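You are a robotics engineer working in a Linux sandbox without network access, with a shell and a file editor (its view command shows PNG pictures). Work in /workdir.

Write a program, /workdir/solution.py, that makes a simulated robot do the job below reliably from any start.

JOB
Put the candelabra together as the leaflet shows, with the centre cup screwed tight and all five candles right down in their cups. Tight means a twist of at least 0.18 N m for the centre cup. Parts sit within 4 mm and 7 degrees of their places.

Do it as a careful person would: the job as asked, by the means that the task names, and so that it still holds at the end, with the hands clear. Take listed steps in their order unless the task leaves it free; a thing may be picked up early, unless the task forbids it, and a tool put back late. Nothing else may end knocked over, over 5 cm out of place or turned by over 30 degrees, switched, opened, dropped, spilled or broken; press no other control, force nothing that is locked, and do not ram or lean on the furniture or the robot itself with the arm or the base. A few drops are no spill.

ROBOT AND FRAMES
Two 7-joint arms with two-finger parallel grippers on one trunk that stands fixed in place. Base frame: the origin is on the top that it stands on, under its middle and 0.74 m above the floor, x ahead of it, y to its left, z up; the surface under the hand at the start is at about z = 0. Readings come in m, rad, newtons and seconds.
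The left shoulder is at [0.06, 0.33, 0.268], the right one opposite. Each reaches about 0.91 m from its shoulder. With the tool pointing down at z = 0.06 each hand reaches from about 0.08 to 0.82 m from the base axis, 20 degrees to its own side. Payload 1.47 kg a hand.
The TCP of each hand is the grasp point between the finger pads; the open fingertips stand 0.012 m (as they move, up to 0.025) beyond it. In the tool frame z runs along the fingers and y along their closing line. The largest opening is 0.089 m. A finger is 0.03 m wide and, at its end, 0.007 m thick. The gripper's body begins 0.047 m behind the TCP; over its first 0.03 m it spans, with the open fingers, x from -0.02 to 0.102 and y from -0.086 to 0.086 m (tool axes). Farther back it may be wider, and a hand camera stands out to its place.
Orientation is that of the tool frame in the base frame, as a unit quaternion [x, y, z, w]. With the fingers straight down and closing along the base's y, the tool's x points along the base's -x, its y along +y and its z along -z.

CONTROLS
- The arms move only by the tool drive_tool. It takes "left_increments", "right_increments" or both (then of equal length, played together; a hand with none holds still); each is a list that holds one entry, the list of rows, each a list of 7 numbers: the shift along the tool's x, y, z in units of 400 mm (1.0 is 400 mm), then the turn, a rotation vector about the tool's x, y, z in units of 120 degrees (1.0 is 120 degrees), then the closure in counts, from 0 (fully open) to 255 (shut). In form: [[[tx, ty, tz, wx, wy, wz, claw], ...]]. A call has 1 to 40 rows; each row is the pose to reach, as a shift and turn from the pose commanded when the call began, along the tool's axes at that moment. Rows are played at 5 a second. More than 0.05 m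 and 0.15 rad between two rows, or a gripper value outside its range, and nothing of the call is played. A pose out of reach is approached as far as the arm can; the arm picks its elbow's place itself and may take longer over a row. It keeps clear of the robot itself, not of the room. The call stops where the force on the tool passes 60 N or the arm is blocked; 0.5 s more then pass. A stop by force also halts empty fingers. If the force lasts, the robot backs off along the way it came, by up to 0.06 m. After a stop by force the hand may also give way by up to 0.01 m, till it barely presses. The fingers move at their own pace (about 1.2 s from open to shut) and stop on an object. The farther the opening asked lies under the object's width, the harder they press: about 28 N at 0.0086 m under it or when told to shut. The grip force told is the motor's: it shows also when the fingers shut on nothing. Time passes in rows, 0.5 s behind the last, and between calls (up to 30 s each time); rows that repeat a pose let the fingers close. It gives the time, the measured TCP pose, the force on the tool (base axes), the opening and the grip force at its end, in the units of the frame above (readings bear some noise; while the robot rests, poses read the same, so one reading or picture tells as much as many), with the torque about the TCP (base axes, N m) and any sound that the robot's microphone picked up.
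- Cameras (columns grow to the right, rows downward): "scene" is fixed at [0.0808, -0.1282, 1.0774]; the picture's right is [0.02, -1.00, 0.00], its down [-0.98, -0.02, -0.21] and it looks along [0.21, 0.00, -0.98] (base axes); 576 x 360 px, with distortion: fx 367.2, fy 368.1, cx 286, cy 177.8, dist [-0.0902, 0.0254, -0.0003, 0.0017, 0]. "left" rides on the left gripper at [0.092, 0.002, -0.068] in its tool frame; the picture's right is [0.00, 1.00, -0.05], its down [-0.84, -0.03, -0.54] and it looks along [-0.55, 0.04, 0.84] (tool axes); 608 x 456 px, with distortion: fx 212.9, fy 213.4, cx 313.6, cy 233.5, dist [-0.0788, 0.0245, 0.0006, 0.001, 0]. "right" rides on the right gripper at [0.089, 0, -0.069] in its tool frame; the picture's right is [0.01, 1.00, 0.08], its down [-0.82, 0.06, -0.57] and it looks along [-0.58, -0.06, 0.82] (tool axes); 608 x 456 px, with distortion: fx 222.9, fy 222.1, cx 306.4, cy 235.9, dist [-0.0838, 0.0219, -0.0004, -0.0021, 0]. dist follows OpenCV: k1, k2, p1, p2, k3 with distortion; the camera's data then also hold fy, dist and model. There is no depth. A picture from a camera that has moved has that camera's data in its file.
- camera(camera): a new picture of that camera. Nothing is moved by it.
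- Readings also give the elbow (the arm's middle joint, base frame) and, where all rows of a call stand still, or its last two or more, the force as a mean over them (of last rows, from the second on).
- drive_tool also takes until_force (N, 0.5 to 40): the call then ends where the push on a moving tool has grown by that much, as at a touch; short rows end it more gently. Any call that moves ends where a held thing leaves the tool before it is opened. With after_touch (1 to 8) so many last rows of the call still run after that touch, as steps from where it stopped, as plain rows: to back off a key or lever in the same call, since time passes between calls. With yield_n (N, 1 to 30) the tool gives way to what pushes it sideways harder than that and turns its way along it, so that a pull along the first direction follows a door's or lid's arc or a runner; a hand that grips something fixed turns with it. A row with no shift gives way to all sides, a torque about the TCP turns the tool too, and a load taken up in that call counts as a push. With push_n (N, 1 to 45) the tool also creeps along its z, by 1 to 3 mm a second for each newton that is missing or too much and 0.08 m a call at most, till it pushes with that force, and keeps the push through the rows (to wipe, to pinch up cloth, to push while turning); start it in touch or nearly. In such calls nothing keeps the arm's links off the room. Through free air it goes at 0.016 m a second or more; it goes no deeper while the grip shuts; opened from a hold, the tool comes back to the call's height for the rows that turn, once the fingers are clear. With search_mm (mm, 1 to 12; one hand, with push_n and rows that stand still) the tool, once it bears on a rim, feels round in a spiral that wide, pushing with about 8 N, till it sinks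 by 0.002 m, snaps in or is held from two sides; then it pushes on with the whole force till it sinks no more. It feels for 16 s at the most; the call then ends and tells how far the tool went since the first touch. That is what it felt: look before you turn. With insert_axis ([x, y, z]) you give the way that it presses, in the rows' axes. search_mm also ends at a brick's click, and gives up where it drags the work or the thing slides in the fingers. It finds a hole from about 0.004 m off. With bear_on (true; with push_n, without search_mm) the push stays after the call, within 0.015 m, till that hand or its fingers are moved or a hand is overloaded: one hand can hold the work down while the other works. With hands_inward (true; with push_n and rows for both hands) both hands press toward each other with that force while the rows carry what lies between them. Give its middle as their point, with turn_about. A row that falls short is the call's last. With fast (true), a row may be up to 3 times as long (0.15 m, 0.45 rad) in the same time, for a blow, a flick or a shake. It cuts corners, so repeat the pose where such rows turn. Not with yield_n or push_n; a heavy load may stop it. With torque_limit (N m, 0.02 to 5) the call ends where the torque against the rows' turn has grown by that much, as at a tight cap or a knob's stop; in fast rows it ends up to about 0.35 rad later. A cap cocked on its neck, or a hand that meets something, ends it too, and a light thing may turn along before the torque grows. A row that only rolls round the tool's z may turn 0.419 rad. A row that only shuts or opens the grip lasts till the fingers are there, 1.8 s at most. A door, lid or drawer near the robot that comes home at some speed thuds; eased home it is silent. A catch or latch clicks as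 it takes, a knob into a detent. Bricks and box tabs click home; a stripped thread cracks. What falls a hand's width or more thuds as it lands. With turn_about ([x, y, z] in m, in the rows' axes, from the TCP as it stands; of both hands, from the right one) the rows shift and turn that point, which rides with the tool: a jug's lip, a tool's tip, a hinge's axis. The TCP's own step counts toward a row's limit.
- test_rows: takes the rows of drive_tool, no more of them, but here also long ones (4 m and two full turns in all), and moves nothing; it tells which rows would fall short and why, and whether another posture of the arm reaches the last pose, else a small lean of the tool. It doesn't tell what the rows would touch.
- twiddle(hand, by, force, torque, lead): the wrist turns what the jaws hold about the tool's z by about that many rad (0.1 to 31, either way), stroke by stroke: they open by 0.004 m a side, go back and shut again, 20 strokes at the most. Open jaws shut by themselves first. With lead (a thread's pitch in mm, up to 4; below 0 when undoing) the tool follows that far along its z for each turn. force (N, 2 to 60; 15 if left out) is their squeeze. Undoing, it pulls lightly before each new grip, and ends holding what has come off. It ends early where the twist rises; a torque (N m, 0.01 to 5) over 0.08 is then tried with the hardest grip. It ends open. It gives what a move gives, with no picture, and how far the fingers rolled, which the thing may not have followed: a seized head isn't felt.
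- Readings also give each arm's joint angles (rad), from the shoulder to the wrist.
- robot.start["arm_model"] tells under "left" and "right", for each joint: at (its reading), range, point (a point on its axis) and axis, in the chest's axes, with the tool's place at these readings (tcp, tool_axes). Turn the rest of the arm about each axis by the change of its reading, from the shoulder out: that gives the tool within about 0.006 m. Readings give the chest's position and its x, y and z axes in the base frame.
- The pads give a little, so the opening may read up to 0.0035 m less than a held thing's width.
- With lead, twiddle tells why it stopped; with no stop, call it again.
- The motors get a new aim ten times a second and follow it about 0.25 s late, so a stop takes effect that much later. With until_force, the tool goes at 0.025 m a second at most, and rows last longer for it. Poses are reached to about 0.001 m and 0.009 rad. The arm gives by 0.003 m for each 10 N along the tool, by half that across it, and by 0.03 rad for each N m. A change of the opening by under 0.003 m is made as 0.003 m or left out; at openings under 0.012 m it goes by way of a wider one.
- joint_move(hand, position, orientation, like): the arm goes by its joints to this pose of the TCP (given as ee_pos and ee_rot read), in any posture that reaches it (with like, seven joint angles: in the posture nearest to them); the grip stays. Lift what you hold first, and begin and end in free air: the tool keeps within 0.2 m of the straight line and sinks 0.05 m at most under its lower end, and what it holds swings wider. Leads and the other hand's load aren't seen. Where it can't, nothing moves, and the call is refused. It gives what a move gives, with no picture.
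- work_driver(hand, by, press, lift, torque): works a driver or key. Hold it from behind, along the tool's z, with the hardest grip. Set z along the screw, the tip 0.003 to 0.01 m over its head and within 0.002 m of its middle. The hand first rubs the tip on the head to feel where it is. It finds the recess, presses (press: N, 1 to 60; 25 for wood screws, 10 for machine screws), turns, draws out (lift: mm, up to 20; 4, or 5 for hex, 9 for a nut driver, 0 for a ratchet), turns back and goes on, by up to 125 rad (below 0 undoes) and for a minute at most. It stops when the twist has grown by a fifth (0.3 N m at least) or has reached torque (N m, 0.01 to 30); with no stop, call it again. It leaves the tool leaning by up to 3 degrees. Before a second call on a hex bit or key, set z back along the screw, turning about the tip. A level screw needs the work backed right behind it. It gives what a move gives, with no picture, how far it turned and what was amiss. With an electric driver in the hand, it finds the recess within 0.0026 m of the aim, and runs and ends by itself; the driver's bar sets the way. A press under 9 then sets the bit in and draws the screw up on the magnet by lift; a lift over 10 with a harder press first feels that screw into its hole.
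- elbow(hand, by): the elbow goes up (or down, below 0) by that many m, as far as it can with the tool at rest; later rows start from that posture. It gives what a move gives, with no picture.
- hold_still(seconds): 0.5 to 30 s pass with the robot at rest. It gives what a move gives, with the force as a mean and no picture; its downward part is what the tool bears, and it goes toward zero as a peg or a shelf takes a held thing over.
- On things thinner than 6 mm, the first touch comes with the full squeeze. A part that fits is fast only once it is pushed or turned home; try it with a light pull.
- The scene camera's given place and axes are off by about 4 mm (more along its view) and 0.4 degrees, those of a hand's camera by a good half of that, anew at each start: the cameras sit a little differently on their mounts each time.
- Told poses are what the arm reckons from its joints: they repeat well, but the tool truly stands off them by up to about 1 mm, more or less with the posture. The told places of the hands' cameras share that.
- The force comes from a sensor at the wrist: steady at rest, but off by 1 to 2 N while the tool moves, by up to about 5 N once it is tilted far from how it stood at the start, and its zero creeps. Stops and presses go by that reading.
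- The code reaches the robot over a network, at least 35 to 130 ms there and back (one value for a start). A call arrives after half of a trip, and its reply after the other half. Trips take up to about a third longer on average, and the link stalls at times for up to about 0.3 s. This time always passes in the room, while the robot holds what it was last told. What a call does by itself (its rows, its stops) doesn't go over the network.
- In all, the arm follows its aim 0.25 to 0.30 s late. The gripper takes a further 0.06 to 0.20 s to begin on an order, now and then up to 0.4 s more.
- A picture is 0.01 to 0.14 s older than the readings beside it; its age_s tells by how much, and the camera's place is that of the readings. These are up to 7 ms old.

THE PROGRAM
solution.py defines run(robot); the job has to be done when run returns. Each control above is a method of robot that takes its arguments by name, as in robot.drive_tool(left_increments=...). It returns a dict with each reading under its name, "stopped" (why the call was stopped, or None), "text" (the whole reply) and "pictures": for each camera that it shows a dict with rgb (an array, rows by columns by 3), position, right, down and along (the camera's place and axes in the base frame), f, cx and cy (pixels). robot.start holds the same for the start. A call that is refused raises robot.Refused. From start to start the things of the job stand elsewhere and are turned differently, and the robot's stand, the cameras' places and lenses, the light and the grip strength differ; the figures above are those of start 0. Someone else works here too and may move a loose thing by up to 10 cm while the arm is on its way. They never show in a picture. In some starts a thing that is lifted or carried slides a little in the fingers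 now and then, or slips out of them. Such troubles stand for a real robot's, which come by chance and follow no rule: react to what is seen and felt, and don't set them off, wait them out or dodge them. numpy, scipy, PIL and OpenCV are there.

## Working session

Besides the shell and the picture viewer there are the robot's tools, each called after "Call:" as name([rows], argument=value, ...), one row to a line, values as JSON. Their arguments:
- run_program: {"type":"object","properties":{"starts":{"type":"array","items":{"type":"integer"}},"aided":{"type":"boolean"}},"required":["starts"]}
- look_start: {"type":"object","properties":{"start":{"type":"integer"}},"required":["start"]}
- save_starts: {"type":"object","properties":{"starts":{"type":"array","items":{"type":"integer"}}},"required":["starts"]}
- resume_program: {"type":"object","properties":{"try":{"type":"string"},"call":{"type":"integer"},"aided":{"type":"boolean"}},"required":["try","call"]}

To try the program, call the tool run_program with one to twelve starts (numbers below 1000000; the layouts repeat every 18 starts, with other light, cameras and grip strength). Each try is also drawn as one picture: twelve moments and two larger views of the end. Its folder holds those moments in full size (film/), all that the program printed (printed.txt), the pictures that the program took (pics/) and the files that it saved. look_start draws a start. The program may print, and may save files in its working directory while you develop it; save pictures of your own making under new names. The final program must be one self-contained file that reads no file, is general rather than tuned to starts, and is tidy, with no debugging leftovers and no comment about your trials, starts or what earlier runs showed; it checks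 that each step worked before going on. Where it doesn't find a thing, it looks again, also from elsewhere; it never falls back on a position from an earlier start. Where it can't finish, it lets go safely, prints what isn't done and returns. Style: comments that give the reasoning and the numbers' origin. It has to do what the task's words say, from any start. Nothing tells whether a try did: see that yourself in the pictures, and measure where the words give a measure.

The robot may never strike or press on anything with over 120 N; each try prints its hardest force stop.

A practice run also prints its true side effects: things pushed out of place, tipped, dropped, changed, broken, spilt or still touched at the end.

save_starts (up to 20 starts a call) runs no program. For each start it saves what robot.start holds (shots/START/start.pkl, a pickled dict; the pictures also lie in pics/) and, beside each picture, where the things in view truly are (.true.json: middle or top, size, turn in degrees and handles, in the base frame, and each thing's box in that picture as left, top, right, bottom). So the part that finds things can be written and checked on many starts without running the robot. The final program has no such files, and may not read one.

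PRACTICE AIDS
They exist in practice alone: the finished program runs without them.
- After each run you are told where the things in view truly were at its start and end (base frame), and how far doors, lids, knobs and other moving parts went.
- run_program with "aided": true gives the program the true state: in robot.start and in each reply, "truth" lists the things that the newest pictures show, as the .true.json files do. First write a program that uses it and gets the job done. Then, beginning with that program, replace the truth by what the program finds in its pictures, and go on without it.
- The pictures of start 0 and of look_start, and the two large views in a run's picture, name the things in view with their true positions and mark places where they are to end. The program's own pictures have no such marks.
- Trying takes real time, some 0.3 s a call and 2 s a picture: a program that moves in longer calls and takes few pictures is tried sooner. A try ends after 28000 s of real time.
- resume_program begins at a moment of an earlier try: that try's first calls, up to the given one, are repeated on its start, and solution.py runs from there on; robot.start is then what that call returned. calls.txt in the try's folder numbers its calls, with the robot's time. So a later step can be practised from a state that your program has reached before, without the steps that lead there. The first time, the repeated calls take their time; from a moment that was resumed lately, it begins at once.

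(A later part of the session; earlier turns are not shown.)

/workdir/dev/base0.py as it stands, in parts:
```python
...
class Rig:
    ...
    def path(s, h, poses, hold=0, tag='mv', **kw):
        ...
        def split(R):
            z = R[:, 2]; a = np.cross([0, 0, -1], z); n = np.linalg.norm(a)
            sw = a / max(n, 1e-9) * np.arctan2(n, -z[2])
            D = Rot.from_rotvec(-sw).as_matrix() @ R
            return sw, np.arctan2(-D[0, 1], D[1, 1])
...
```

Call:
run_program(starts=[1006,1007,1008,1009,1010,1011,1012,1013,1014,1015,1016,1017])

```text
start 1006: the program ran to its end; ended at 1363 s after 581 calls; force stops 0; side effects: none; picture: runs/048_start1006/film.png
truly, at the start (base frame, m): long branch middle [0.436, 0.071, 0.013], turned -84.0 degrees; spacer bead middle [0.145, 0.071, 0.003], turned -62.0 degrees; short branch middle [0.639, -0.224, 0.013], turned -62.0 degrees; drip pan middle [0.345, 0.179, -0.002], turned -158.0 degrees; drip pan middle [0.341, 0.002, -0.002], turned 99.0 degrees; drip pan middle [0.477, -0.143, -0.002], turned -8.0 degrees; drip pan middle [0.237, 0.012, -0.002], turned -37.0 degrees; red candle middle [0.266, -0.335, 0.046], turned -88.0 degrees; red candle middle [0.269, -0.395, 0.046], turned -103.0 degrees; red candle middle [0.272, -0.455, 0.046], turned -46.0 degrees; red candle middle [0.328, -0.362, 0.046], turned 26.0 degrees; red candle middle [0.331, -0.422, 0.046], turned 109.0 degrees; centre cup middle [0.394, -0.273, 0.015], turned -112.0 degrees; candle holder block middle [0.299, -0.393, 0.004], turned -87.0 degrees; leaflet middle [0.589, 0.142, 0.125], turned -84.0 degrees; candelabra foot middle [0.339, -0.154, 0.073], turned -35.0 degrees
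truly, at the end (base frame, m): long branch middle [0.339, -0.154, 0.108], turned 55.0 degrees; spacer bead middle [0.34, -0.153, 0.114], turned -52.0 degrees; short branch middle [0.339, -0.154, 0.146], turned -33.0 degrees; drip pan middle [0.267, -0.108, 0.149], turned -79.0 degrees; drip pan middle [0.405, -0.059, 0.111], turned 32.0 degrees; drip pan middle [0.273, -0.249, 0.111], turned -119.0 degrees; drip pan middle [0.411, -0.199, 0.149], turned -39.0 degrees; red candle middle [0.273, -0.249, 0.16], turned -75.0 degrees; red candle middle [0.411, -0.199, 0.198], turned -34.0 degrees; red candle middle [0.339, -0.152, 0.218], turned 94.0 degrees; red candle middle [0.405, -0.06, 0.16], turned 60.0 degrees; red candle middle [0.268, -0.109, 0.198], turned 124.0 degrees; centre cup middle [0.339, -0.154, 0.164], turned 166.0 degrees; candle holder block middle [0.299, -0.393, 0.004], turned -87.0 degrees
The candelabra is put together.

start 1007: the program ran to its end; ended at 1113 s after 461 calls; force stops 0; side effects: none; picture: runs/048_start1007/film.png
truly, at the start (base frame, m): long branch middle [0.671, 0.184, 0.013], turned -125.0 degrees; spacer bead middle [0.313, 0.276, 0.003], turned 80.0 degrees; short branch middle [0.399, -0.106, 0.013], turned -151.0 degrees; drip pan middle [0.565, 0.366, -0.003], turned 16.0 degrees; drip pan middle [0.548, 0.264, -0.003], turned 94.0 degrees; drip pan middle [0.68, 0.379, -0.003], turned 43.0 degrees; drip pan middle [0.372, 0.21, -0.003], turned -117.0 degrees; red candle middle [0.264, 0.011, 0.046], turned -29.0 degrees; red candle middle [0.216, -0.025, 0.046], turned -160.0 degrees; red candle middle [0.167, -0.06, 0.046], turned -15.0 degrees; red candle middle [0.275, -0.056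, 0.046], turned -118.0 degrees; red candle middle [0.227, -0.091, 0.046], turned -110.0 degrees; centre cup middle [0.33, 0.028, 0.009], turned 139.0 degrees; candelabra foot middle [0.445, 0.13, 0.072], turned -85.0 degrees; candle holder block middle [0.233, -0.049, 0.004], turned -144.0 degrees; leaflet middle [0.821, 0.111, 0.124], turned -130.0 degrees
truly, at the end (base frame, m): long branch middle [0.444, 0.131, 0.108], turned -176.0 degrees; spacer bead middle [0.444, 0.132, 0.114], turned 62.0 degrees; short branch middle [0.444, 0.132, 0.146], turned 94.0 degrees; drip pan middle [0.438, 0.216, 0.148], turned -137.0 degrees; drip pan middle [0.559, 0.14, 0.11], turned -59.0 degrees; drip pan middle [0.45, 0.046, 0.148], turned -43.0 degrees; drip pan middle [0.329, 0.123, 0.11], turned -46.0 degrees; red candle middle [0.329, 0.123, 0.159], turned 133.0 degrees; red candle middle [0.438, 0.217, 0.197], turned 3.0 degrees; red candle middle [0.444, 0.132, 0.217], turned 148.0 degrees; red candle middle [0.558, 0.14, 0.159], turned -2.0 degrees; red candle middle [0.45, 0.047, 0.197], turned -16.0 degrees; centre cup middle [0.444, 0.132, 0.164], turned -52.0 degrees; silver polish tin middle [0.238, -0.451, 0.043], turned -179.0 degrees; wax taper tin middle [0.363, -0.419, 0.058], turned -98.0 degrees
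The candelabra is put together.

start 1008: the program ran to its end; ended at 1457 s after 645 calls; force stops 0; side effects: none; picture: runs/048_start1008/film.png
truly, at the start (base frame, m): long branch middle [0.542, -0.089, 0.021], turned -79.0 degrees; spacer bead middle [0.355, -0.292, 0.011], turned 14.0 degrees; short branch middle [0.596, -0.434, 0.021], turned 168.0 degrees; drip pan middle [0.24, 0.102, 0.005], turned -178.0 degrees; drip pan middle [0.284, -0.046, 0.005], turned 91.0 degrees; drip pan middle [0.232, -0.263, 0.005], turned 28.0 degrees; drip pan middle [0.223, 0.01, 0.005], turned 157.0 degrees; red candle middle [0.269, -0.376, 0.054], turned -132.0 degrees; red candle middle [0.278, -0.436, 0.054], turned -47.0 degrees; red candle middle [0.287, -0.495, 0.054], turned -4.0 degrees; red candle middle [0.333, -0.397, 0.054], turned -71.0 degrees; red candle middle [0.342, -0.456, 0.054], turned -164.0 degrees; centre cup middle [0.399, 0.139, 0.016], turned -124.0 degrees; candelabra foot middle [0.37, -0.183, 0.08], turned -91.0 degrees; leaflet middle [0.684, 0.095, 0.132], turned -91.0 degrees; candle holder block middle [0.307, -0.431, 0.012], turned -81.0 degrees
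truly, at the end (base frame, m): long branch middle [0.371, -0.183, 0.115], turned 179.0 degrees; spacer bead middle [0.371, -0.184, 0.121], turned 103.0 degrees; short branch middle [0.371, -0.183, 0.153], turned -90.0 degrees; drip pan middle [0.371, -0.268, 0.156], turned -111.0 degrees; drip pan middle [0.256, -0.181, 0.118], turned 90.0 degrees; drip pan middle [0.485, -0.186, 0.118], turned -179.0 degrees; drip pan middle [0.371, -0.098, 0.156], turned 135.0 degrees; red candle middle [0.256, -0.181, 0.167], turned -110.0 degrees; red candle middle [0.371, -0.098, 0.204], turned -48.0 degrees; red candle middle [0.372, -0.182, 0.225], turned 131.0 degrees; red candle middle [0.486, -0.186, 0.167], turned -99.0 degrees; red candle middle [0.373, -0.268, 0.205], turned -170.0 degrees; centre cup middle [0.371, -0.183, 0.171], turned -50.0 degrees; candle holder block middle [0.308, -0.431, 0.012], turned -81.0 degrees
The candelabra is put together.

start 1009: the program ran to its end; ended at 1299 s after 573 calls; force stops 0; side effects: none; picture: runs/048_start1009/film.png
truly, at the start (base frame, m): long branch middle [0.406, 0.362, 0.012], turned 90.0 degrees; spacer bead middle [0.327, 0.245, 0.002], turned -15.0 degrees; short branch middle [0.521, -0.105, 0.012], turned 83.0 degrees; drip pan middle [0.141, 0.132, -0.004], turned 13.0 degrees; drip pan middle [0.255, 0.379, -0.004], turned -89.0 degrees; drip pan middle [0.143, 0.053, -0.004], turned -86.0 degrees; drip pan middle [0.473, 0.095, -0.004], turned -18.0 degrees; red candle middle [0.233, -0.109, 0.045], turned 75.0 degrees; red candle middle [0.248, -0.167, 0.045], turned 12.0 degrees; red candle middle [0.263, -0.225, 0.045], turned -95.0 degrees; red candle middle [0.299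, -0.123, 0.045], turned -120.0 degrees; red candle middle [0.314, -0.181, 0.045], turned 124.0 degrees; centre cup middle [0.232, -0.018, 0.007], turned -87.0 degrees; leaflet middle [0.561, 0.416, 0.123], turned -83.0 degrees; candelabra foot middle [0.321, 0.107, 0.071], turned -84.0 degrees; candle holder block middle [0.277, -0.16, 0.003], turned -75.0 degrees
truly, at the end (base frame, m): long branch middle [0.323, 0.104, 0.106], turned -93.0 degrees; spacer bead middle [0.323, 0.103, 0.112], turned 139.0 degrees; short branch middle [0.323, 0.104, 0.144], turned 177.0 degrees; drip pan middle [0.329, 0.219, 0.109], turned 145.0 degrees; drip pan middle [0.239, 0.108, 0.147], turned -47.0 degrees; drip pan middle [0.408, 0.099, 0.147], turned 0.0 degrees; drip pan middle [0.318, -0.012, 0.109], turned -110.0 degrees; red candle middle [0.329, 0.219, 0.158], turned 141.0 degrees; red candle middle [0.408, 0.099, 0.195], turned -12.0 degrees; red candle middle [0.323, 0.104, 0.215], turned 88.0 degrees; red candle middle [0.318, -0.011, 0.158], turned 79.0 degrees; red candle middle [0.239, 0.109, 0.196], turned 7.0 degrees; centre cup middle [0.323, 0.104, 0.162], turned 95.0 degrees; leaflet middle [0.561, 0.416, 0.123], turned -83.0 degrees; candle holder block middle [0.277, -0.16, 0.003], turned -75.0 degrees; wax taper tin middle [0.704, -0.235, 0.057], turned -114.0 degrees
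The candelabra is put together.

start 1010: the program ran to its end; ended at 1213 s after 518 calls; force stops 0; side effects: none; picture: runs/048_start1010/film.png
truly, at the start (base frame, m): long branch middle [0.692, 0.24, 0.017], turned 36.0 degrees; spacer bead middle [0.339, 0.421, 0.007], turned 84.0 degrees; short branch middle [0.438, -0.061, 0.017], turned -117.0 degrees; drip pan middle [0.365, 0.301, 0.001], turned -35.0 degrees; drip pan middle [0.678, 0.423, 0.001], turned -50.0 degrees; drip pan middle [0.478, 0.375, 0.001], turned -128.0 degrees; drip pan middle [0.517, 0.525, 0.001], turned -81.0 degrees; red candle middle [0.189, 0.086, 0.05], turned -179.0 degrees; red candle middle [0.145, 0.046, 0.05], turned 1.0 degrees; red candle middle [0.101, 0.005, 0.05], turned -79.0 degrees; red candle middle [0.208, 0.022, 0.05], turned -17.0 degrees; red candle middle [0.164, -0.019, 0.05], turned 22.0 degrees; centre cup middle [0.305, 0.127, 0.013], turned 112.0 degrees; candelabra foot middle [0.411, 0.167, 0.077], turned -166.0 degrees; candle holder block middle [0.165, 0.024, 0.008], turned -138.0 degrees
truly, at the end (base frame, m): long branch middle [0.413, 0.162, 0.112], turned 17.0 degrees; spacer bead middle [0.413, 0.162, 0.118], turned 99.0 degrees; short branch middle [0.413, 0.162, 0.15], turned 106.0 degrees; drip pan middle [0.523, 0.194, 0.114], turned -18.0 degrees; drip pan middle [0.389, 0.244, 0.152], turned 169.0 degrees; drip pan middle [0.302, 0.129, 0.114], turned -67.0 degrees; drip pan middle [0.437, 0.081, 0.152], turned -132.0 degrees; red candle middle [0.523, 0.194, 0.163], turned 36.0 degrees; red candle middle [0.388, 0.243, 0.201], turned 174.0 degrees; red candle middle [0.412, 0.162, 0.221],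 turned 3.0 degrees; red candle middle [0.303, 0.129, 0.163], turned 113.0 degrees; red candle middle [0.437, 0.08, 0.201], turned -165.0 degrees; centre cup middle [0.413, 0.162, 0.168], turned 177.0 degrees
The candelabra is put together.

start 1011: the program ran to its end; ended at 2152 s after 818 calls; force stops 0; side effects: none; picture: runs/048_start1011/film.png
truly, at the start (base frame, m): long branch middle [0.458, -0.06, 0.02], turned -103.0 degrees; spacer bead middle [0.384, -0.415, 0.01], turned -106.0 degrees; short branch middle [0.513, -0.501, 0.02], turned -3.0 degrees; drip pan middle [0.176, -0.284, 0.004], turned 102.0 degrees; drip pan middle [0.161, -0.067, 0.004], turned -29.0 degrees; drip pan middle [0.227, -0.104, 0.004], turned -137.0 degrees; drip pan middle [0.368, 0.081, 0.004], turned -125.0 degrees; red candle middle [0.23, -0.471, 0.053], turned 113.0 degrees; red candle middle [0.212, -0.528, 0.053], turned 134.0 degrees; red candle middle [0.193, -0.585, 0.053], turned 4.0 degrees; red candle middle [0.278, -0.518, 0.053], turned 59.0 degrees; red candle middle [0.26, -0.575, 0.053], turned 133.0 degrees; centre cup middle [0.268, -0.398, 0.022], turned -101.0 degrees; leaflet middle [0.608, -0.018, 0.131], turned -96.0 degrees; candelabra foot middle [0.334, -0.261, 0.08], turned -151.0 degrees; candle holder block middle [0.24, -0.537, 0.011], turned -108.0 degrees
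truly, at the end (base frame, m): long branch middle [0.335, -0.265, 0.115], turned 119.0 degrees; spacer bead middle [0.335, -0.265, 0.121], turned -66.0 degrees; short branch middle [0.335, -0.265, 0.153], turned 29.0 degrees; drip pan middle [0.391, -0.365, 0.117], turned 60.0 degrees; drip pan middle [0.409, -0.224, 0.155], turned -70.0 degrees; drip pan middle [0.279, -0.164, 0.117], turned -152.0 degrees; drip pan middle [0.261, -0.306, 0.155], turned -28.0 degrees; red candle middle [0.391, -0.365, 0.166], turned -16.0 degrees; red candle middle [0.409, -0.223, 0.204], turned 76.0 degrees; red candle middle [0.335, -0.265, 0.224], turned 119.0 degrees; red candle middle [0.279, -0.164, 0.166], turned 65.0 degrees; red candle middle [0.261, -0.306, 0.204], turned -179.0 degrees; centre cup middle [0.335, -0.265, 0.171], turned 154.0 degrees; candle holder block middle [0.24, -0.537, 0.011], turned -108.0 degrees
The candelabra is put together.

start 1012: the program ran to its end; ended at 1079 s after 453 calls; force stops 0; side effects: none; picture: runs/048_start1012/film.png
truly, at the start (base frame, m): long branch middle [0.546, 0.1, 0.02], turned 59.0 degrees; spacer bead middle [0.562, -0.118, 0.01], turned 119.0 degrees; short branch middle [0.322, -0.117, 0.02], turned -133.0 degrees; drip pan middle [0.519, 0.22, 0.005], turned 72.0 degrees; drip pan middle [0.279, 0.221, 0.005], turned -86.0 degrees; drip pan middle [0.667, 0.272, 0.005], turned -52.0 degrees; drip pan middle [0.548, 0.396, 0.005], turned -3.0 degrees; red candle middle [0.227, 0.103, 0.053], turned 32.0 degrees; red candle middle [0.181, 0.065, 0.053], turned -21.0 degrees; red candle middle [0.135, 0.027, 0.053], turned 121.0 degrees; red candle middle [0.242, 0.038, 0.053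], turned -19.0 degrees; red candle middle [0.196, 0.0, 0.053], turned 37.0 degrees; centre cup middle [0.29, 0.125, 0.022], turned -122.0 degrees; candelabra foot middle [0.437, 0.132, 0.08], turned -97.0 degrees; candle holder block middle [0.2, 0.042, 0.011], turned -141.0 degrees; wax taper tin middle [0.326, -0.322, 0.065], turned -156.0 degrees
truly, at the end (base frame, m): long branch middle [0.436, 0.137, 0.115], turned -102.0 degrees; spacer bead middle [0.436, 0.136, 0.121], turned 153.0 degrees; short branch middle [0.436, 0.137, 0.153], turned -11.0 degrees; drip pan middle [0.458, 0.249, 0.118], turned 102.0 degrees; drip pan middle [0.413, 0.024, 0.118], turned 106.0 degrees; drip pan middle [0.519, 0.121, 0.156], turned 51.0 degrees; drip pan middle [0.352, 0.153, 0.156], turned 55.0 degrees; red candle middle [0.459, 0.249, 0.166], turned 88.0 degrees; red candle middle [0.519, 0.121, 0.204], turned 126.0 degrees; red candle middle [0.436, 0.136, 0.224], turned -21.0 degrees; red candle middle [0.413, 0.024, 0.166], turned 105.0 degrees; red candle middle [0.353, 0.153, 0.205], turned 91.0 degrees; centre cup middle [0.436, 0.136, 0.171], turned 30.0 degrees; wax taper tin middle [0.326, -0.322, 0.065], turned -156.0 degrees; silver polish tin middle [0.184, -0.47, 0.05], turned -101.0 degrees
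The candelabra is put together.

start 1013: the program ran to its end; ended at 1113 s after 473 calls; force stops 0; side effects: none; picture: runs/048_start1013/film.png
truly, at the start (base frame, m): long branch middle [0.599, 0.157, 0.015], turned 44.0 degrees; spacer bead middle [0.385, 0.225, 0.005], turned 91.0 degrees; short branch middle [0.403, -0.141, 0.015], turned 67.0 degrees; drip pan middle [0.204, 0.233, -0.001], turned -156.0 degrees; drip pan middle [0.433, 0.049, -0.001], turned 130.0 degrees; drip pan middle [0.474, 0.256, -0.001], turned -135.0 degrees; drip pan middle [0.455, 0.165, -0.001], turned 88.0 degrees; red candle middle [0.198, -0.054, 0.048], turned -37.0 degrees; red candle middle [0.161, -0.101, 0.048], turned -159.0 degrees; red candle middle [0.123, -0.148, 0.048], turned -179.0 degrees; red candle middle [0.226, -0.115, 0.048], turned 140.0 degrees; red candle middle [0.189, -0.162, 0.048], turned 6.0 degrees; centre cup middle [0.319, -0.063, 0.017], turned -112.0 degrees; candelabra foot middle [0.325, 0.072, 0.074], turned -91.0 degrees; leaflet middle [0.725, 0.056, 0.126], turned -135.0 degrees; candle holder block middle [0.184, -0.12, 0.006], turned -128.0 degrees
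truly, at the end (base frame, m): long branch middle [0.324, 0.066, 0.11], turned 179.0 degrees; spacer bead middle [0.324, 0.066, 0.116], turned -179.0 degrees; short branch middle [0.325, 0.066, 0.148], turned -91.0 degrees; drip pan middle [0.323, -0.019, 0.15], turned -45.0 degrees; drip pan middle [0.209, 0.068, 0.112], turned 17.0 degrees; drip pan middle [0.326, 0.151, 0.15], turned -136.0 degrees; drip pan middle [0.439, 0.064, 0.112], turned -47.0 degrees; red candle middle [0.209, 0.068, 0.161], turned -17.0 degrees; red candle middle [0.323, -0.019, 0.199], turned -116.0 degrees; red candle middle [0.324, 0.066, 0.219], turned -180.0 degrees; red candle middle [0.438, 0.064, 0.161], turned -129.0 degrees; red candle middle [0.326, 0.151, 0.199], turned 73.0 degrees; centre cup middle [0.324, 0.066, 0.166], turned 159.0 degrees; wax taper tin middle [0.261, -0.414, 0.06], turned -110.0 degrees; silver polish tin middle [0.241, -0.525, 0.045], turned -162.0 degrees
The candelabra is put together.

start 1014: the program ran to its end; ended at 1274 s after 562 calls; force stops 0; side effects: none; picture: runs/048_start1014/film.png
truly, at the start (base frame, m): long branch middle [0.67, 0.14, 0.012], turned -133.0 degrees; spacer bead middle [0.558, 0.243, 0.002], turned -90.0 degrees; short branch middle [0.363, -0.254, 0.012], turned 103.0 degrees; drip pan middle [0.405, 0.291, -0.003], turned 85.0 degrees; drip pan middle [0.539, 0.384, -0.003], turned -92.0 degrees; drip pan middle [0.263, 0.199, -0.003], turned 70.0 degrees; drip pan middle [0.468, -0.119, -0.003], turned -167.0 degrees; red candle middle [0.198, 0.014, 0.045], turned -59.0 degrees; red candle middle [0.148, -0.018, 0.045], turned -50.0 degrees; red candle middle [0.097, -0.051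, 0.045], turned 149.0 degrees; red candle middle [0.206, -0.052, 0.045], turned 152.0 degrees; red candle middle [0.155, -0.085, 0.045], turned 36.0 degrees; centre cup middle [0.218, 0.086, 0.008], turned 158.0 degrees; candelabra foot middle [0.393, 0.087, 0.072], turned -105.0 degrees; candle holder block middle [0.164, -0.043, 0.003], turned -147.0 degrees; wax taper tin middle [0.332, -0.41, 0.057], turned -104.0 degrees
truly, at the end (base frame, m): long branch middle [0.393, 0.087, 0.107], turned 73.0 degrees; spacer bead middle [0.393, 0.086, 0.113], turned 118.0 degrees; short branch middle [0.393, 0.087, 0.145], turned 164.0 degrees; drip pan middle [0.427, 0.197, 0.11], turned 135.0 degrees; drip pan middle [0.312, 0.111, 0.148], turned 122.0 degrees; drip pan middle [0.359, -0.024, 0.11], turned -80.0 degrees; drip pan middle [0.475, 0.063, 0.148], turned 113.0 degrees; red candle middle [0.359, -0.023, 0.158], turned -14.0 degrees; red candle middle [0.476, 0.063, 0.197], turned 46.0 degrees; red candle middle [0.394, 0.086, 0.217], turned 43.0 degrees; red candle middle [0.427, 0.197, 0.158], turned -134.0 degrees; red candle middle [0.311, 0.11, 0.197], turned 1.0 degrees; centre cup middle [0.393, 0.087, 0.163], turned -27.0 degrees; wax taper tin middle [0.332, -0.41, 0.057], turned -104.0 degrees; silver polish tin middle [0.209, -0.455, 0.042], turned 171.0 degrees
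The candelabra is put together.

start 1015: the program ran to its end; ended at 1555 s after 686 calls; force stops 0; side effects: none; picture: runs/048_start1015/film.png
truly, at the start (base frame, m): long branch middle [0.473, 0.219, 0.016], turned -132.0 degrees; spacer bead middle [0.538, 0.377, 0.006], turned 32.0 degrees; short branch middle [0.258, -0.051, 0.016], turned 71.0 degrees; drip pan middle [0.453, 0.031, 0.0], turned 152.0 degrees; drip pan middle [0.255, 0.501, 0.0], turned 136.0 degrees; drip pan middle [0.447, 0.338, 0.0], turned -128.0 degrees; drip pan middle [0.365, 0.281, 0.0], turned -56.0 degrees; red candle middle [0.102, 0.203, 0.049], turned -133.0 degrees; red candle middle [0.069, 0.153, 0.049], turned -131.0 degrees; red candle middle [0.037, 0.102, 0.049], turned 179.0 degrees; red candle middle [0.136, 0.145, 0.049], turned -178.0 degrees; red candle middle [0.104, 0.095, 0.049], turned 79.0 degrees; centre cup middle [0.243, 0.265, 0.018], turned -94.0 degrees; leaflet middle [0.702, 0.256, 0.128], turned -128.0 degrees; candelabra foot middle [0.298, 0.182, 0.076], turned -162.0 degrees
truly, at the end (base frame, m): long branch middle [0.296, 0.181, 0.111], turned 94.0 degrees; spacer bead middle [0.297, 0.181, 0.117], turned -30.0 degrees; short branch middle [0.296, 0.181, 0.149], turned -174.0 degrees; drip pan middle [0.288, 0.296, 0.113], turned -94.0 degrees; drip pan middle [0.212, 0.172, 0.151], turned -9.0 degrees; drip pan middle [0.381, 0.189, 0.151], turned -146.0 degrees; drip pan middle [0.305, 0.066, 0.113], turned 42.0 degrees; red candle middle [0.289, 0.294, 0.162], turned -175.0 degrees; red candle middle [0.212, 0.172, 0.2], turned -57.0 degrees; red candle middle [0.297, 0.18, 0.22], turned 130.0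 degrees; red candle middle [0.305, 0.066, 0.162], turned 6.0 degrees; red candle middle [0.382, 0.189, 0.2], turned -118.0 degrees; centre cup middle [0.296, 0.181, 0.167], turned 61.0 degrees; wax taper tin middle [0.301, -0.365, 0.061], turned -80.0 degrees; silver polish tin middle [0.203, -0.43, 0.046], turned -114.0 degrees
The candelabra is put together.

start 1016: the program ran to its end; ended at 1321 s after 553 calls; force stops 0; side effects: none; picture: runs/048_start1016/film.png
truly, at the start (base frame, m): long branch middle [0.477, 0.19, 0.016], turned -95.0 degrees; spacer bead middle [0.077, -0.06, 0.006], turned 62.0 degrees; short branch middle [0.571, -0.275, 0.016], turned 130.0 degrees; drip pan middle [0.188, -0.052, 0.001], turned 19.0 degrees; drip pan middle [0.358, -0.038, 0.001], turned -116.0 degrees; drip pan middle [0.607, -0.137, 0.001], turned -104.0 degrees; drip pan middle [0.358, 0.117, 0.001], turned -112.0 degrees; red candle middle [0.253, -0.29, 0.049], turned 27.0 degrees; red candle middle [0.226, -0.344, 0.049], turned 67.0 degrees; red candle middle [0.199, -0.398, 0.049], turned -75.0 degrees; red candle middle [0.293, -0.344, 0.049], turned -72.0 degrees; red candle middle [0.266, -0.398, 0.049], turned -26.0 degrees; centre cup middle [0.433, -0.279, 0.012], turned 59.0 degrees; leaflet middle [0.666, 0.158, 0.128], turned -84.0 degrees; candelabra foot middle [0.387, -0.156, 0.076], turned -135.0 degrees; candle holder block middle [0.253, -0.357, 0.007], turned -117.0 degrees
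truly, at the end (base frame, m): long branch middle [0.387, -0.157, 0.111], turned 134.0 degrees; spacer bead middle [0.388, -0.157, 0.117], turned 15.0 degrees; short branch middle [0.387, -0.156, 0.149], turned -136.0 degrees; drip pan middle [0.449, -0.097, 0.152], turned 108.0 degrees; drip pan middle [0.467, -0.241, 0.114], turned 107.0 degrees; drip pan middle [0.308, -0.073, 0.114], turned 171.0 degrees; drip pan middle [0.326, -0.214, 0.152], turned -2.0 degrees; red candle middle [0.467, -0.241, 0.163], turned 48.0 degrees; red candle middle [0.449, -0.097, 0.2], turned 111.0 degrees; red candle middle [0.388, -0.157, 0.22], turned -75.0 degrees; red candle middle [0.308, -0.074, 0.162], turned 17.0 degrees; red candle middle [0.326, -0.214, 0.2], turned 166.0 degrees; centre cup middle [0.387, -0.156, 0.167], turned -14.0 degrees; candle holder block middle [0.253, -0.357, 0.007], turned -117.0 degrees
The candelabra is put together.

start 1017: the program ran to its end; ended at 1194 s after 505 calls; force stops 0; side effects: none; picture: runs/048_start1017/film.png
truly, at the start (base frame, m): long branch middle [0.466, -0.055, 0.015], turned 2.0 degrees; spacer bead middle [0.265, 0.199, 0.005], turned -25.0 degrees; short branch middle [0.562, 0.256, 0.015], turned 56.0 degrees; drip pan middle [0.175, 0.156, -0.001], turned -162.0 degrees; drip pan middle [0.28, 0.368, -0.001], turned -171.0 degrees; drip pan middle [0.425, 0.382, -0.001], turned -42.0 degrees; drip pan middle [0.377, 0.227, -0.001], turned -124.0 degrees; red candle middle [0.176, -0.046, 0.048], turned -104.0 degrees; red candle middle [0.152, -0.101, 0.048], turned -107.0 degrees; red candle middle [0.128, -0.156, 0.048], turned -37.0 degrees; red candle middle [0.219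, -0.097, 0.048], turned -10.0 degrees; red candle middle [0.195, -0.152, 0.048], turned -37.0 degrees; centre cup middle [0.258, 0.046, 0.011], turned 146.0 degrees; candelabra foot middle [0.353, 0.121, 0.075], turned -119.0 degrees; candle holder block middle [0.179, -0.113, 0.006], turned -114.0 degrees; wax taper tin middle [0.372, -0.335, 0.06], turned -170.0 degrees
truly, at the end (base frame, m): long branch middle [0.351, 0.123, 0.11], turned 62.0 degrees; spacer bead middle [0.351, 0.124, 0.116], turned -99.0 degrees; short branch middle [0.351, 0.123, 0.148], turned 151.0 degrees; drip pan middle [0.297, 0.022, 0.112], turned 151.0 degrees; drip pan middle [0.425, 0.082, 0.15], turned 77.0 degrees; drip pan middle [0.276, 0.164, 0.15], turned -74.0 degrees; drip pan middle [0.405, 0.225, 0.112], turned -155.0 degrees; red candle middle [0.405, 0.225, 0.161], turned 31.0 degrees; red candle middle [0.427, 0.083, 0.199], turned 51.0 degrees; red candle middle [0.352, 0.123, 0.219], turned -72.0 degrees; red candle middle [0.297, 0.022, 0.161], turned 29.0 degrees; red candle middle [0.277, 0.164, 0.199], turned -109.0 degrees; centre cup middle [0.351, 0.123, 0.166], turned -160.0 degrees; wax taper tin middle [0.372, -0.335, 0.06], turned -170.0 degrees; silver polish tin middle [0.237, -0.528, 0.045], turned -71.0 degrees
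The candelabra is put together.
```

View /workdir/runs/048_start1011/film.png

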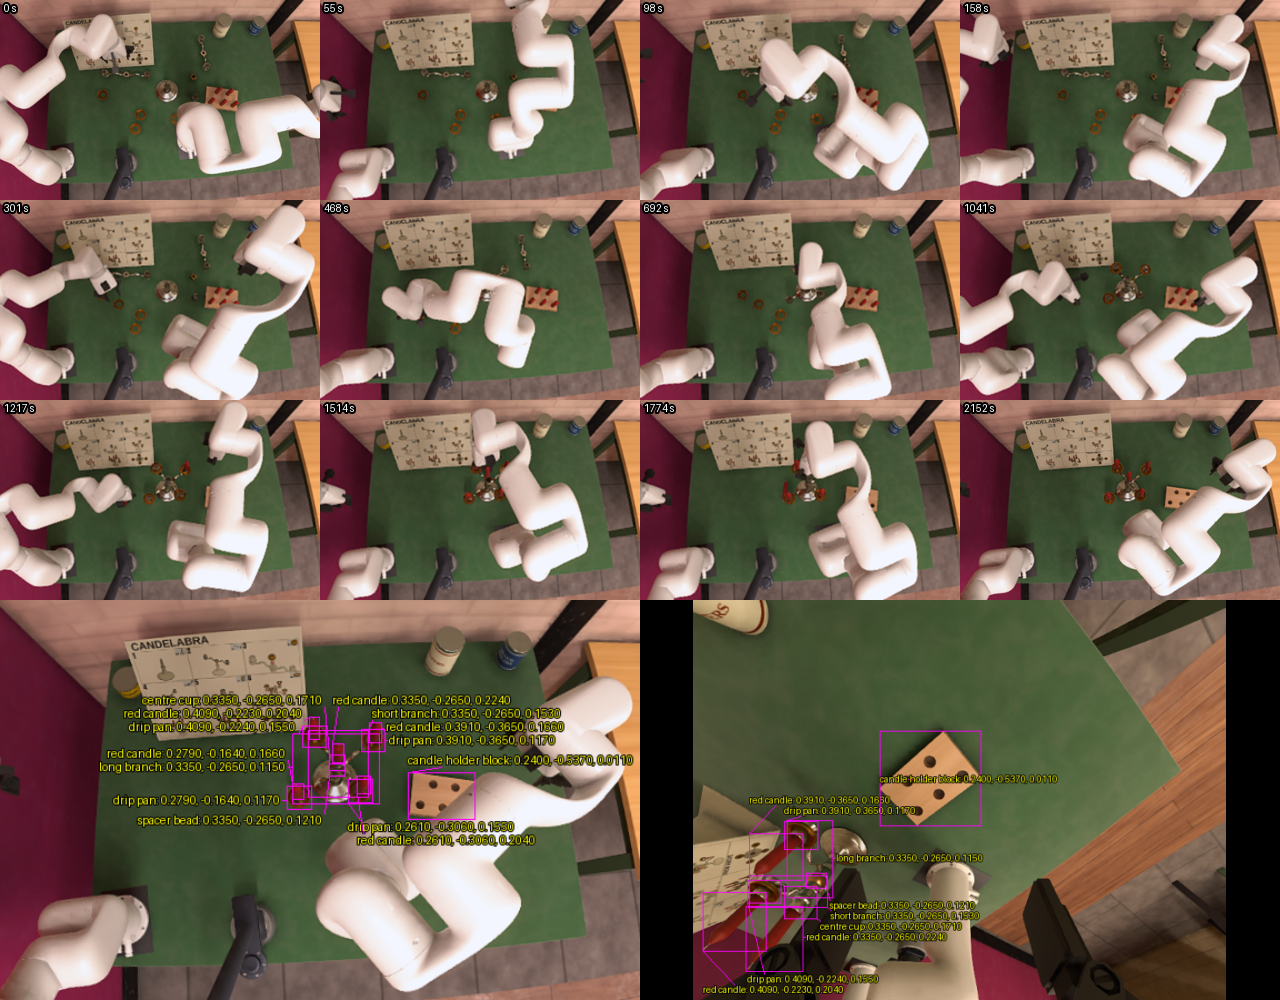

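```bash
cd /workdir && cp solution.py dev/final_048.py && cp -r src src_048 && ls runs/048_start1011 && head -c 1200 runs/048_start1011/calls.txt && grep -c . runs/048_start*/calls.txt
```

```text
calls.txt
film
film.png
pics
printed.txt
solution.py
1 0.1 s camera
2 0.2 s camera
3 3.9 s joint_move
4 7.1 s joint_move
5 7.2 s camera
6 11.0 s joint_move
7 11.1 s camera
8 15.2 s joint_move
9 16.6 s joint_move
10 18.3 s joint_move
11 20.0 s joint_move
12 20.9 s joint_move
13 22.1 s joint_move
14 24.2 s joint_move
15 26.3 s joint_move
16 29.1 s joint_move
17 29.2 s camera
18 31.2 s joint_move
19 34.7 s joint_move
20 38.2 s joint_move
21 39.3 s joint_move
22 39.4 s camera
23 41.2 s joint_move
24 41.3 s camera
25 45.2 s joint_move
26 48.8 s joint_move
27 48.9 s camera
28 50.8 s joint_move
29 50.9 s camera
30 52.9 s joint_move
31 53.0 s camera
32 54.7 s joint_move
33 54.8 s camera
34 56.9 s joint_move
35 57.0 s camera
36 59.4 s joint_move
37 59.5 s camera
38 62.1 s joint_move
39 63.0 s joint_move
40 64.3 s joint_move
41 66.2 s joint_move
42 67.7 s joint_move
43 67.8 s camera
44 69.7 s joint_move
45 69.8 s camera
46 72.0 s joint_move
47 72.1 s camera
48 75.6 s joint_move
49 76.4 s joint_move
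50 78.6 s joint_move
51 80.5 s joint_move
52 84.6 s joint_move
53 86.4 s joint_move
54 89.5 s joint_move
55 92.5 s joint_move
56 94.0 s joint_move
57 94.1 s camera
58 96.4 s joint_move
59 97.9 s joint_move
60 100.3 s joint_move
61 101.6 s joint_moveruns/048_start1006/calls.txt:581
runs/048_start1007/calls.txt:461
runs/048_start1008/calls.txt:641
runs/048_start1009/calls.txt:573
runs/048_start1010/calls.txt:518
runs/048_start1011/calls.txt:818
runs/048_start1012/calls.txt:453
runs/048_start1013/calls.txt:473
runs/048_start1014/calls.txt:562
runs/048_start1015/calls.txt:681
runs/048_start1016/calls.txt:552
runs/048_start1017/calls.txt:505
```

```bash
cd /workdir && cat > dev/pattern.py <<'EOF'
import sys
for d in sys.argv[1:]:
    L=[l.split() for l in open(d+'/calls.txt')]
    s='';t0=0
    for l in L:
        t=float(l[1]); k=l[3]; c={'camera':'C','joint_move':'.','drive_tool':'d','twiddle':'W','test_rows':'\n[%s %ds]T'%(l[0],t)}.get(k,'?')
        if k=='drive_tool' and t-t0>5.2: c='D'
        s+=c; t0=t
    print(d); print(s)
EOF
python3 dev/pattern.py runs/048_start1011 runs/048_start1015; ls runs/048_start1011/pics | wc -l; ls runs/048_start1011/pics | head -4
```

```text
runs/048_start1011
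CC..C.C.........C....C.C..C.C.C.C.C.C.....C.C.C.........C........C.C.C.C..C..C.C.dDd......C..C..C.C.C..C.C.CD...Cdd
[116 264s]Td....CddddD.Cdd
[132 310s]Td.Cddddd.Cdd
[145 332s]Td..C..C.dddddCD......Cdd
[170 388s]Td..dd.dC.......dC.C...C.C..C.C.C.CD.Cdd
[210 474s]Td.Cddddd.....Cdd
[227 509s]Td..C.C.DddCd...Cdd
[246 548s]Td..C.C.DddCd..Cdd
[264 581s]Td......CddddD.Cdd
[282 615s]Td...C.C.ddddWWddCd...dd..ddddddddddddddddCD......Cdd
[335 825s]Td...C.C.DddCd....Cdd
[356 869s]Td...C.C.DddCd...Cdd
[376 907s]Td....C.C.DddCd..Cdddd.dC...dC..C......C..C..C.C.C.CD.....Cdd
[437 1034s]Td.....C.C.DddCD.....Cdd
[461 1088s]Td......Cddddd.Cdd
[479 1123s]Td....C.C.dDDdddCD.Cdd
[501 1180s]Td....Cddddd.....Cdd
[521 1219s]Td.C..C.dDDdddCD.....Cdd
[545 1277s]Td......Cddddd.Cdd
[563 1313s]Td..C.C.dDDdddCD...Cdd
[585 1373s]Td..C.C.dDDdddCD..Cdd
[606 1426s]Td...C.C.dDDDDDDDDDDDDDDDDdd.C.C.dDDDDDDDDdddC.dC.C.C.C..C.C.C....C..C..C.C........dCD.......C.C.C.C.C..C..C.C.......CD...Cddd.....Cdddd..dC....C.C..C....C.C....CD.Cdd
[773 2049s]Td....Cddddd.....Cdd
[793 2091s]Td...C.C.dDDdddC.dC.C..C..
runs/048_start1015
CC.C.C...C.C.C.C..C.C....C....C.C.C.C..C.C.C.C.C.C..C.C.C..C.C.ddd.......C.C.C.C...C..C...C....CD....Cdd
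[105 238s]Td...CddddD..Cdd
[121 280s]Td....CddddD..Cdd
[138 325s]T
[139 325s]Td...CddddD..Cdd
[155 356s]Td.....C.C.DddCD..Cdd
[176 406s]Td......Cddddd.......Cd.dC...dC.C.C.C..C...C.C......CD......Cdd
[239 533s]Td...C.C.DddCD.....Cdd
[261 582s]Td..C.C.DddCd....Cdd
[281 619s]Td..C..C.dddWWWddCd.dd..ddddddddddddddddddddCd...Cdd
[333 803s]Td.C.C.DddCd..Cdd
[350 833s]Td....C.C.ddddCd....Cdd
[373 876s]Td.C.C.DddCD..Cdd
[390 913s]Td.....Cddddd......Cdd
[412 956s]Td..C.DddCD...Cdd
[429 993s]Td...C.C.dDDdddCD..d.dC..C..C....C.C..C.C...C..CD.C.Cddd..d....Cdddd..dC...dC.C.C.C..C.....C.C..CD.......Cdd
[537 1237s]Td.....C.C.dDDDdddCd.....Cdd
[565 1296s]Td...C..C.dDDdddCD....Cdd
[590 1357s]Td......Cddddd.Cdd
[608 1389s]Td....C.C.dDDDdddCD.....Cdd
[635 1454s]Td....Cddddd..Cdd
[652 1485s]Td...C.C.dDDDdddC.dC..C....C..
326
000_left.json
000_left.png
000_right.json
000_right.png
```

```bash
cd /workdir && sed -n 600,775p runs/048_start1011/calls.txt | awk '{printf "%s:%s:%s ", $1,$2,substr($4,1,3)} END {print ""}'; ls runs/048_start1011/pics/*.png | tail -62 | xargs -n1 basename | tr '\n' ' '; cat runs/048_start1011/pics/120_*.json | head -c 800
```

```text
600:1416.6:dri 601:1418.2:joi 602:1419.9:joi 603:1420.0:cam 604:1423.9:dri 605:1425.6:dri 606:1426.1:tes 607:1427.8:dri 608:1429.1:joi 609:1431.6:joi 610:1433.2:joi 611:1433.3:cam 612:1435.2:joi 613:1435.4:cam 614:1437.8:joi 615:1442.0:dri 616:1447.5:dri 617:1464.3:dri 618:1469.8:dri 619:1486.7:dri 620:1492.1:dri 621:1509.0:dri 622:1514.5:dri 623:1531.3:dri 624:1536.8:dri 625:1553.7:dri 626:1559.1:dri 627:1576.0:dri 628:1581.6:dri 629:1598.4:dri 630:1604.1:dri 631:1621.0:dri 632:1623.2:dri 633:1624.7:dri 634:1625.8:joi 635:1625.9:cam 636:1627.1:joi 637:1627.2:cam 638:1629.7:joi 639:1634.2:dri 640:1639.7:dri 641:1656.6:dri 642:1662.0:dri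 643:1678.9:dri 644:1684.3:dri 645:1701.2:dri 646:1706.7:dri 647:1720.8:dri 648:1723.1:dri 649:1724.5:dri 650:1726.2:dri 651:1726.3:cam 652:1728.3:joi 653:1730.0:dri 654:1730.1:cam 655:1733.9:joi 656:1734.0:cam 657:1739.0:joi 658:1739.1:cam 659:1742.6:joi 660:1742.7:cam 661:1746.3:joi 662:1749.5:joi 663:1749.7:cam 664:1754.9:joi 665:1755.1:cam 666:1757.7:joi 667:1757.8:cam 668:1760.6:joi 669:1763.0:joi 670:1767.4:joi 671:1770.4:joi 672:1770.5:cam 673:1773.8:joi 674:1776.8:joi 675:1776.8:cam 676:1785.0:joi 677:1786.2:joi 678:1786.3:cam 679:1788.3:joi 680:1788.5:cam 681:1791.1:joi 682:1793.3:joi 683:1795.6:joi 684:1800.0:joi 685:1802.3:joi 686:1803.7:joi 687:1806.7:joi 688:1808.5:joi 689:1810.3:dri 690:1810.4:cam 691:1824.2:dri 692:1828.2:joi 693:1830.5:joi 694:1832.1:joi 695:1834.3:joi 696:1835.2:joi 697:1836.4:joi 698:1839.1:joi 699:1839.2:cam 700:1843.8:joi 701:1844.0:cam 702:1849.1:joi 703:1849.2:cam 704:1851.8:joi 705:1851.9:cam 706:1854.8:joi 707:1854.9:cam 708:1858.5:joi 709:1861.8:joi 710:1861.9:cam 711:1870.4:joi 712:1872.2:joi 713:1872.4:cam 714:1874.3:joi 715:1874.4:cam 716:1876.8:joi 717:1879.2:joi 718:1881.5:joi 719:1885.6:joi 720:1887.9:joi 721:1889.3:joi 722:1891.9:joi 723:1892.0:cam 724:1923.9:dri 725:1929.3:joi 726:1932.3:joi 727:1933.5:joi 728:1933.6:cam 729:1937.6:dri 730:1939.3:dri 731:1941.7:dri 732:1943.8:joi 733:1945.4:joi 734:1948.5:joi 735:1949.5:joi 736:1950.7:joi 737:1950.8:cam 738:1952.2:dri 739:1956.0:dri 740:1957.5:dri 741:1959.2:dri 742:1960.5:joi 743:1963.7:joi 744:1965.6:dri 745:1965.7:cam 746:1968.6:joi 747:1971.0:joi 748:1973.7:joi 749:1975.5:joi 750:1975.6:cam 751:1979.3:joi 752:1979.4:cam 753:1983.0:joi 754:1986.3:joi 755:1986.4:cam 756:1994.8:joi 757:1997.0:joi 758:1999.3:joi 759:2001.7:joi 760:2001.8:cam 761:2005.0:joi 762:2005.2:cam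 763:2007.2:joi 764:2010.4:joi 765:2013.6:joi 766:2014.8:joi 767:2015.4:cam 768:2041.2:dri 769:2043.2:joi 770:2043.3:cam 771:2047.0:dri 772:2048.7:dri 773:2049.4:tes 774:2051.1:dri 775:2052.3:joi 
546_right.png 549_right.png 558_right.png 569_left.png 576_left.png 579_left.png 587_left.png 594_right.png 606_right.png 613_right.png 620_right.png 622_right.png 630_right.png 636_right.png 643_right.png 645_right.png 653_right.png 657_right.png 665_right.png 668_right.png 692_right.png 694_right.png 709_right.png 712_right.png 714_right.png 716_right.png 718_right.png 721_right.png 723_right.png 725_right.png 730_right.png 734_right.png 737_right.png 739_right.png 749_left.png 758_right.png 760_right.png 762_right.png 764_right.png 766_right.png 769_right.png 773_right.png 775_right.png 783_left.png 788_left.png 797_left.png 805_left.png 811_right.png 813_right.png 816_right.png 821_left.png 823_left.png 828_left.png 831_left.png 840_left.png 852_right.png 860_right.png 862_right.png 870_right.png 873_right.png 875_right.png 878_right.png cat: 'runs/048_start1011/pics/120_*.json': No such file or directory
```

```bash
cd /workdir && cat > dev/pics.py <<'EOF'
import sys,glob,cv2,numpy as np,os
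d=sys.argv[1]; want=[int(a) for a in sys.argv[2:]]
calls=[int(l.split()[0]) for l in open(d+'/calls.txt') if 'camera' in l]
P=sorted([p for p in glob.glob(d+'/pics/*.png') if not os.path.basename(p).startswith('000')],key=lambda p:int(os.path.basename(p).split('_')[0]))
assert len(P)==len(calls),(len(P),len(calls))
ims=[]
for c in want:
    im=cv2.imread(P[calls.index(c)]); cv2.putText(im,'%d %s'%(c,os.path.basename(P[calls.index(c)])),(5,20),0,0.6,(0,255,255),2); ims.append(im)
while len(ims)%3: ims.append(0*ims[0])
cv2.imwrite('view/pics.png',np.vstack([np.hstack(ims[i:i+3]) for i in range(0,len(ims),3)]))
EOF
python3 dev/pics.py runs/048_start1011 603 611 613 635 637 651 658 660 663
```

```text
(no output)
```

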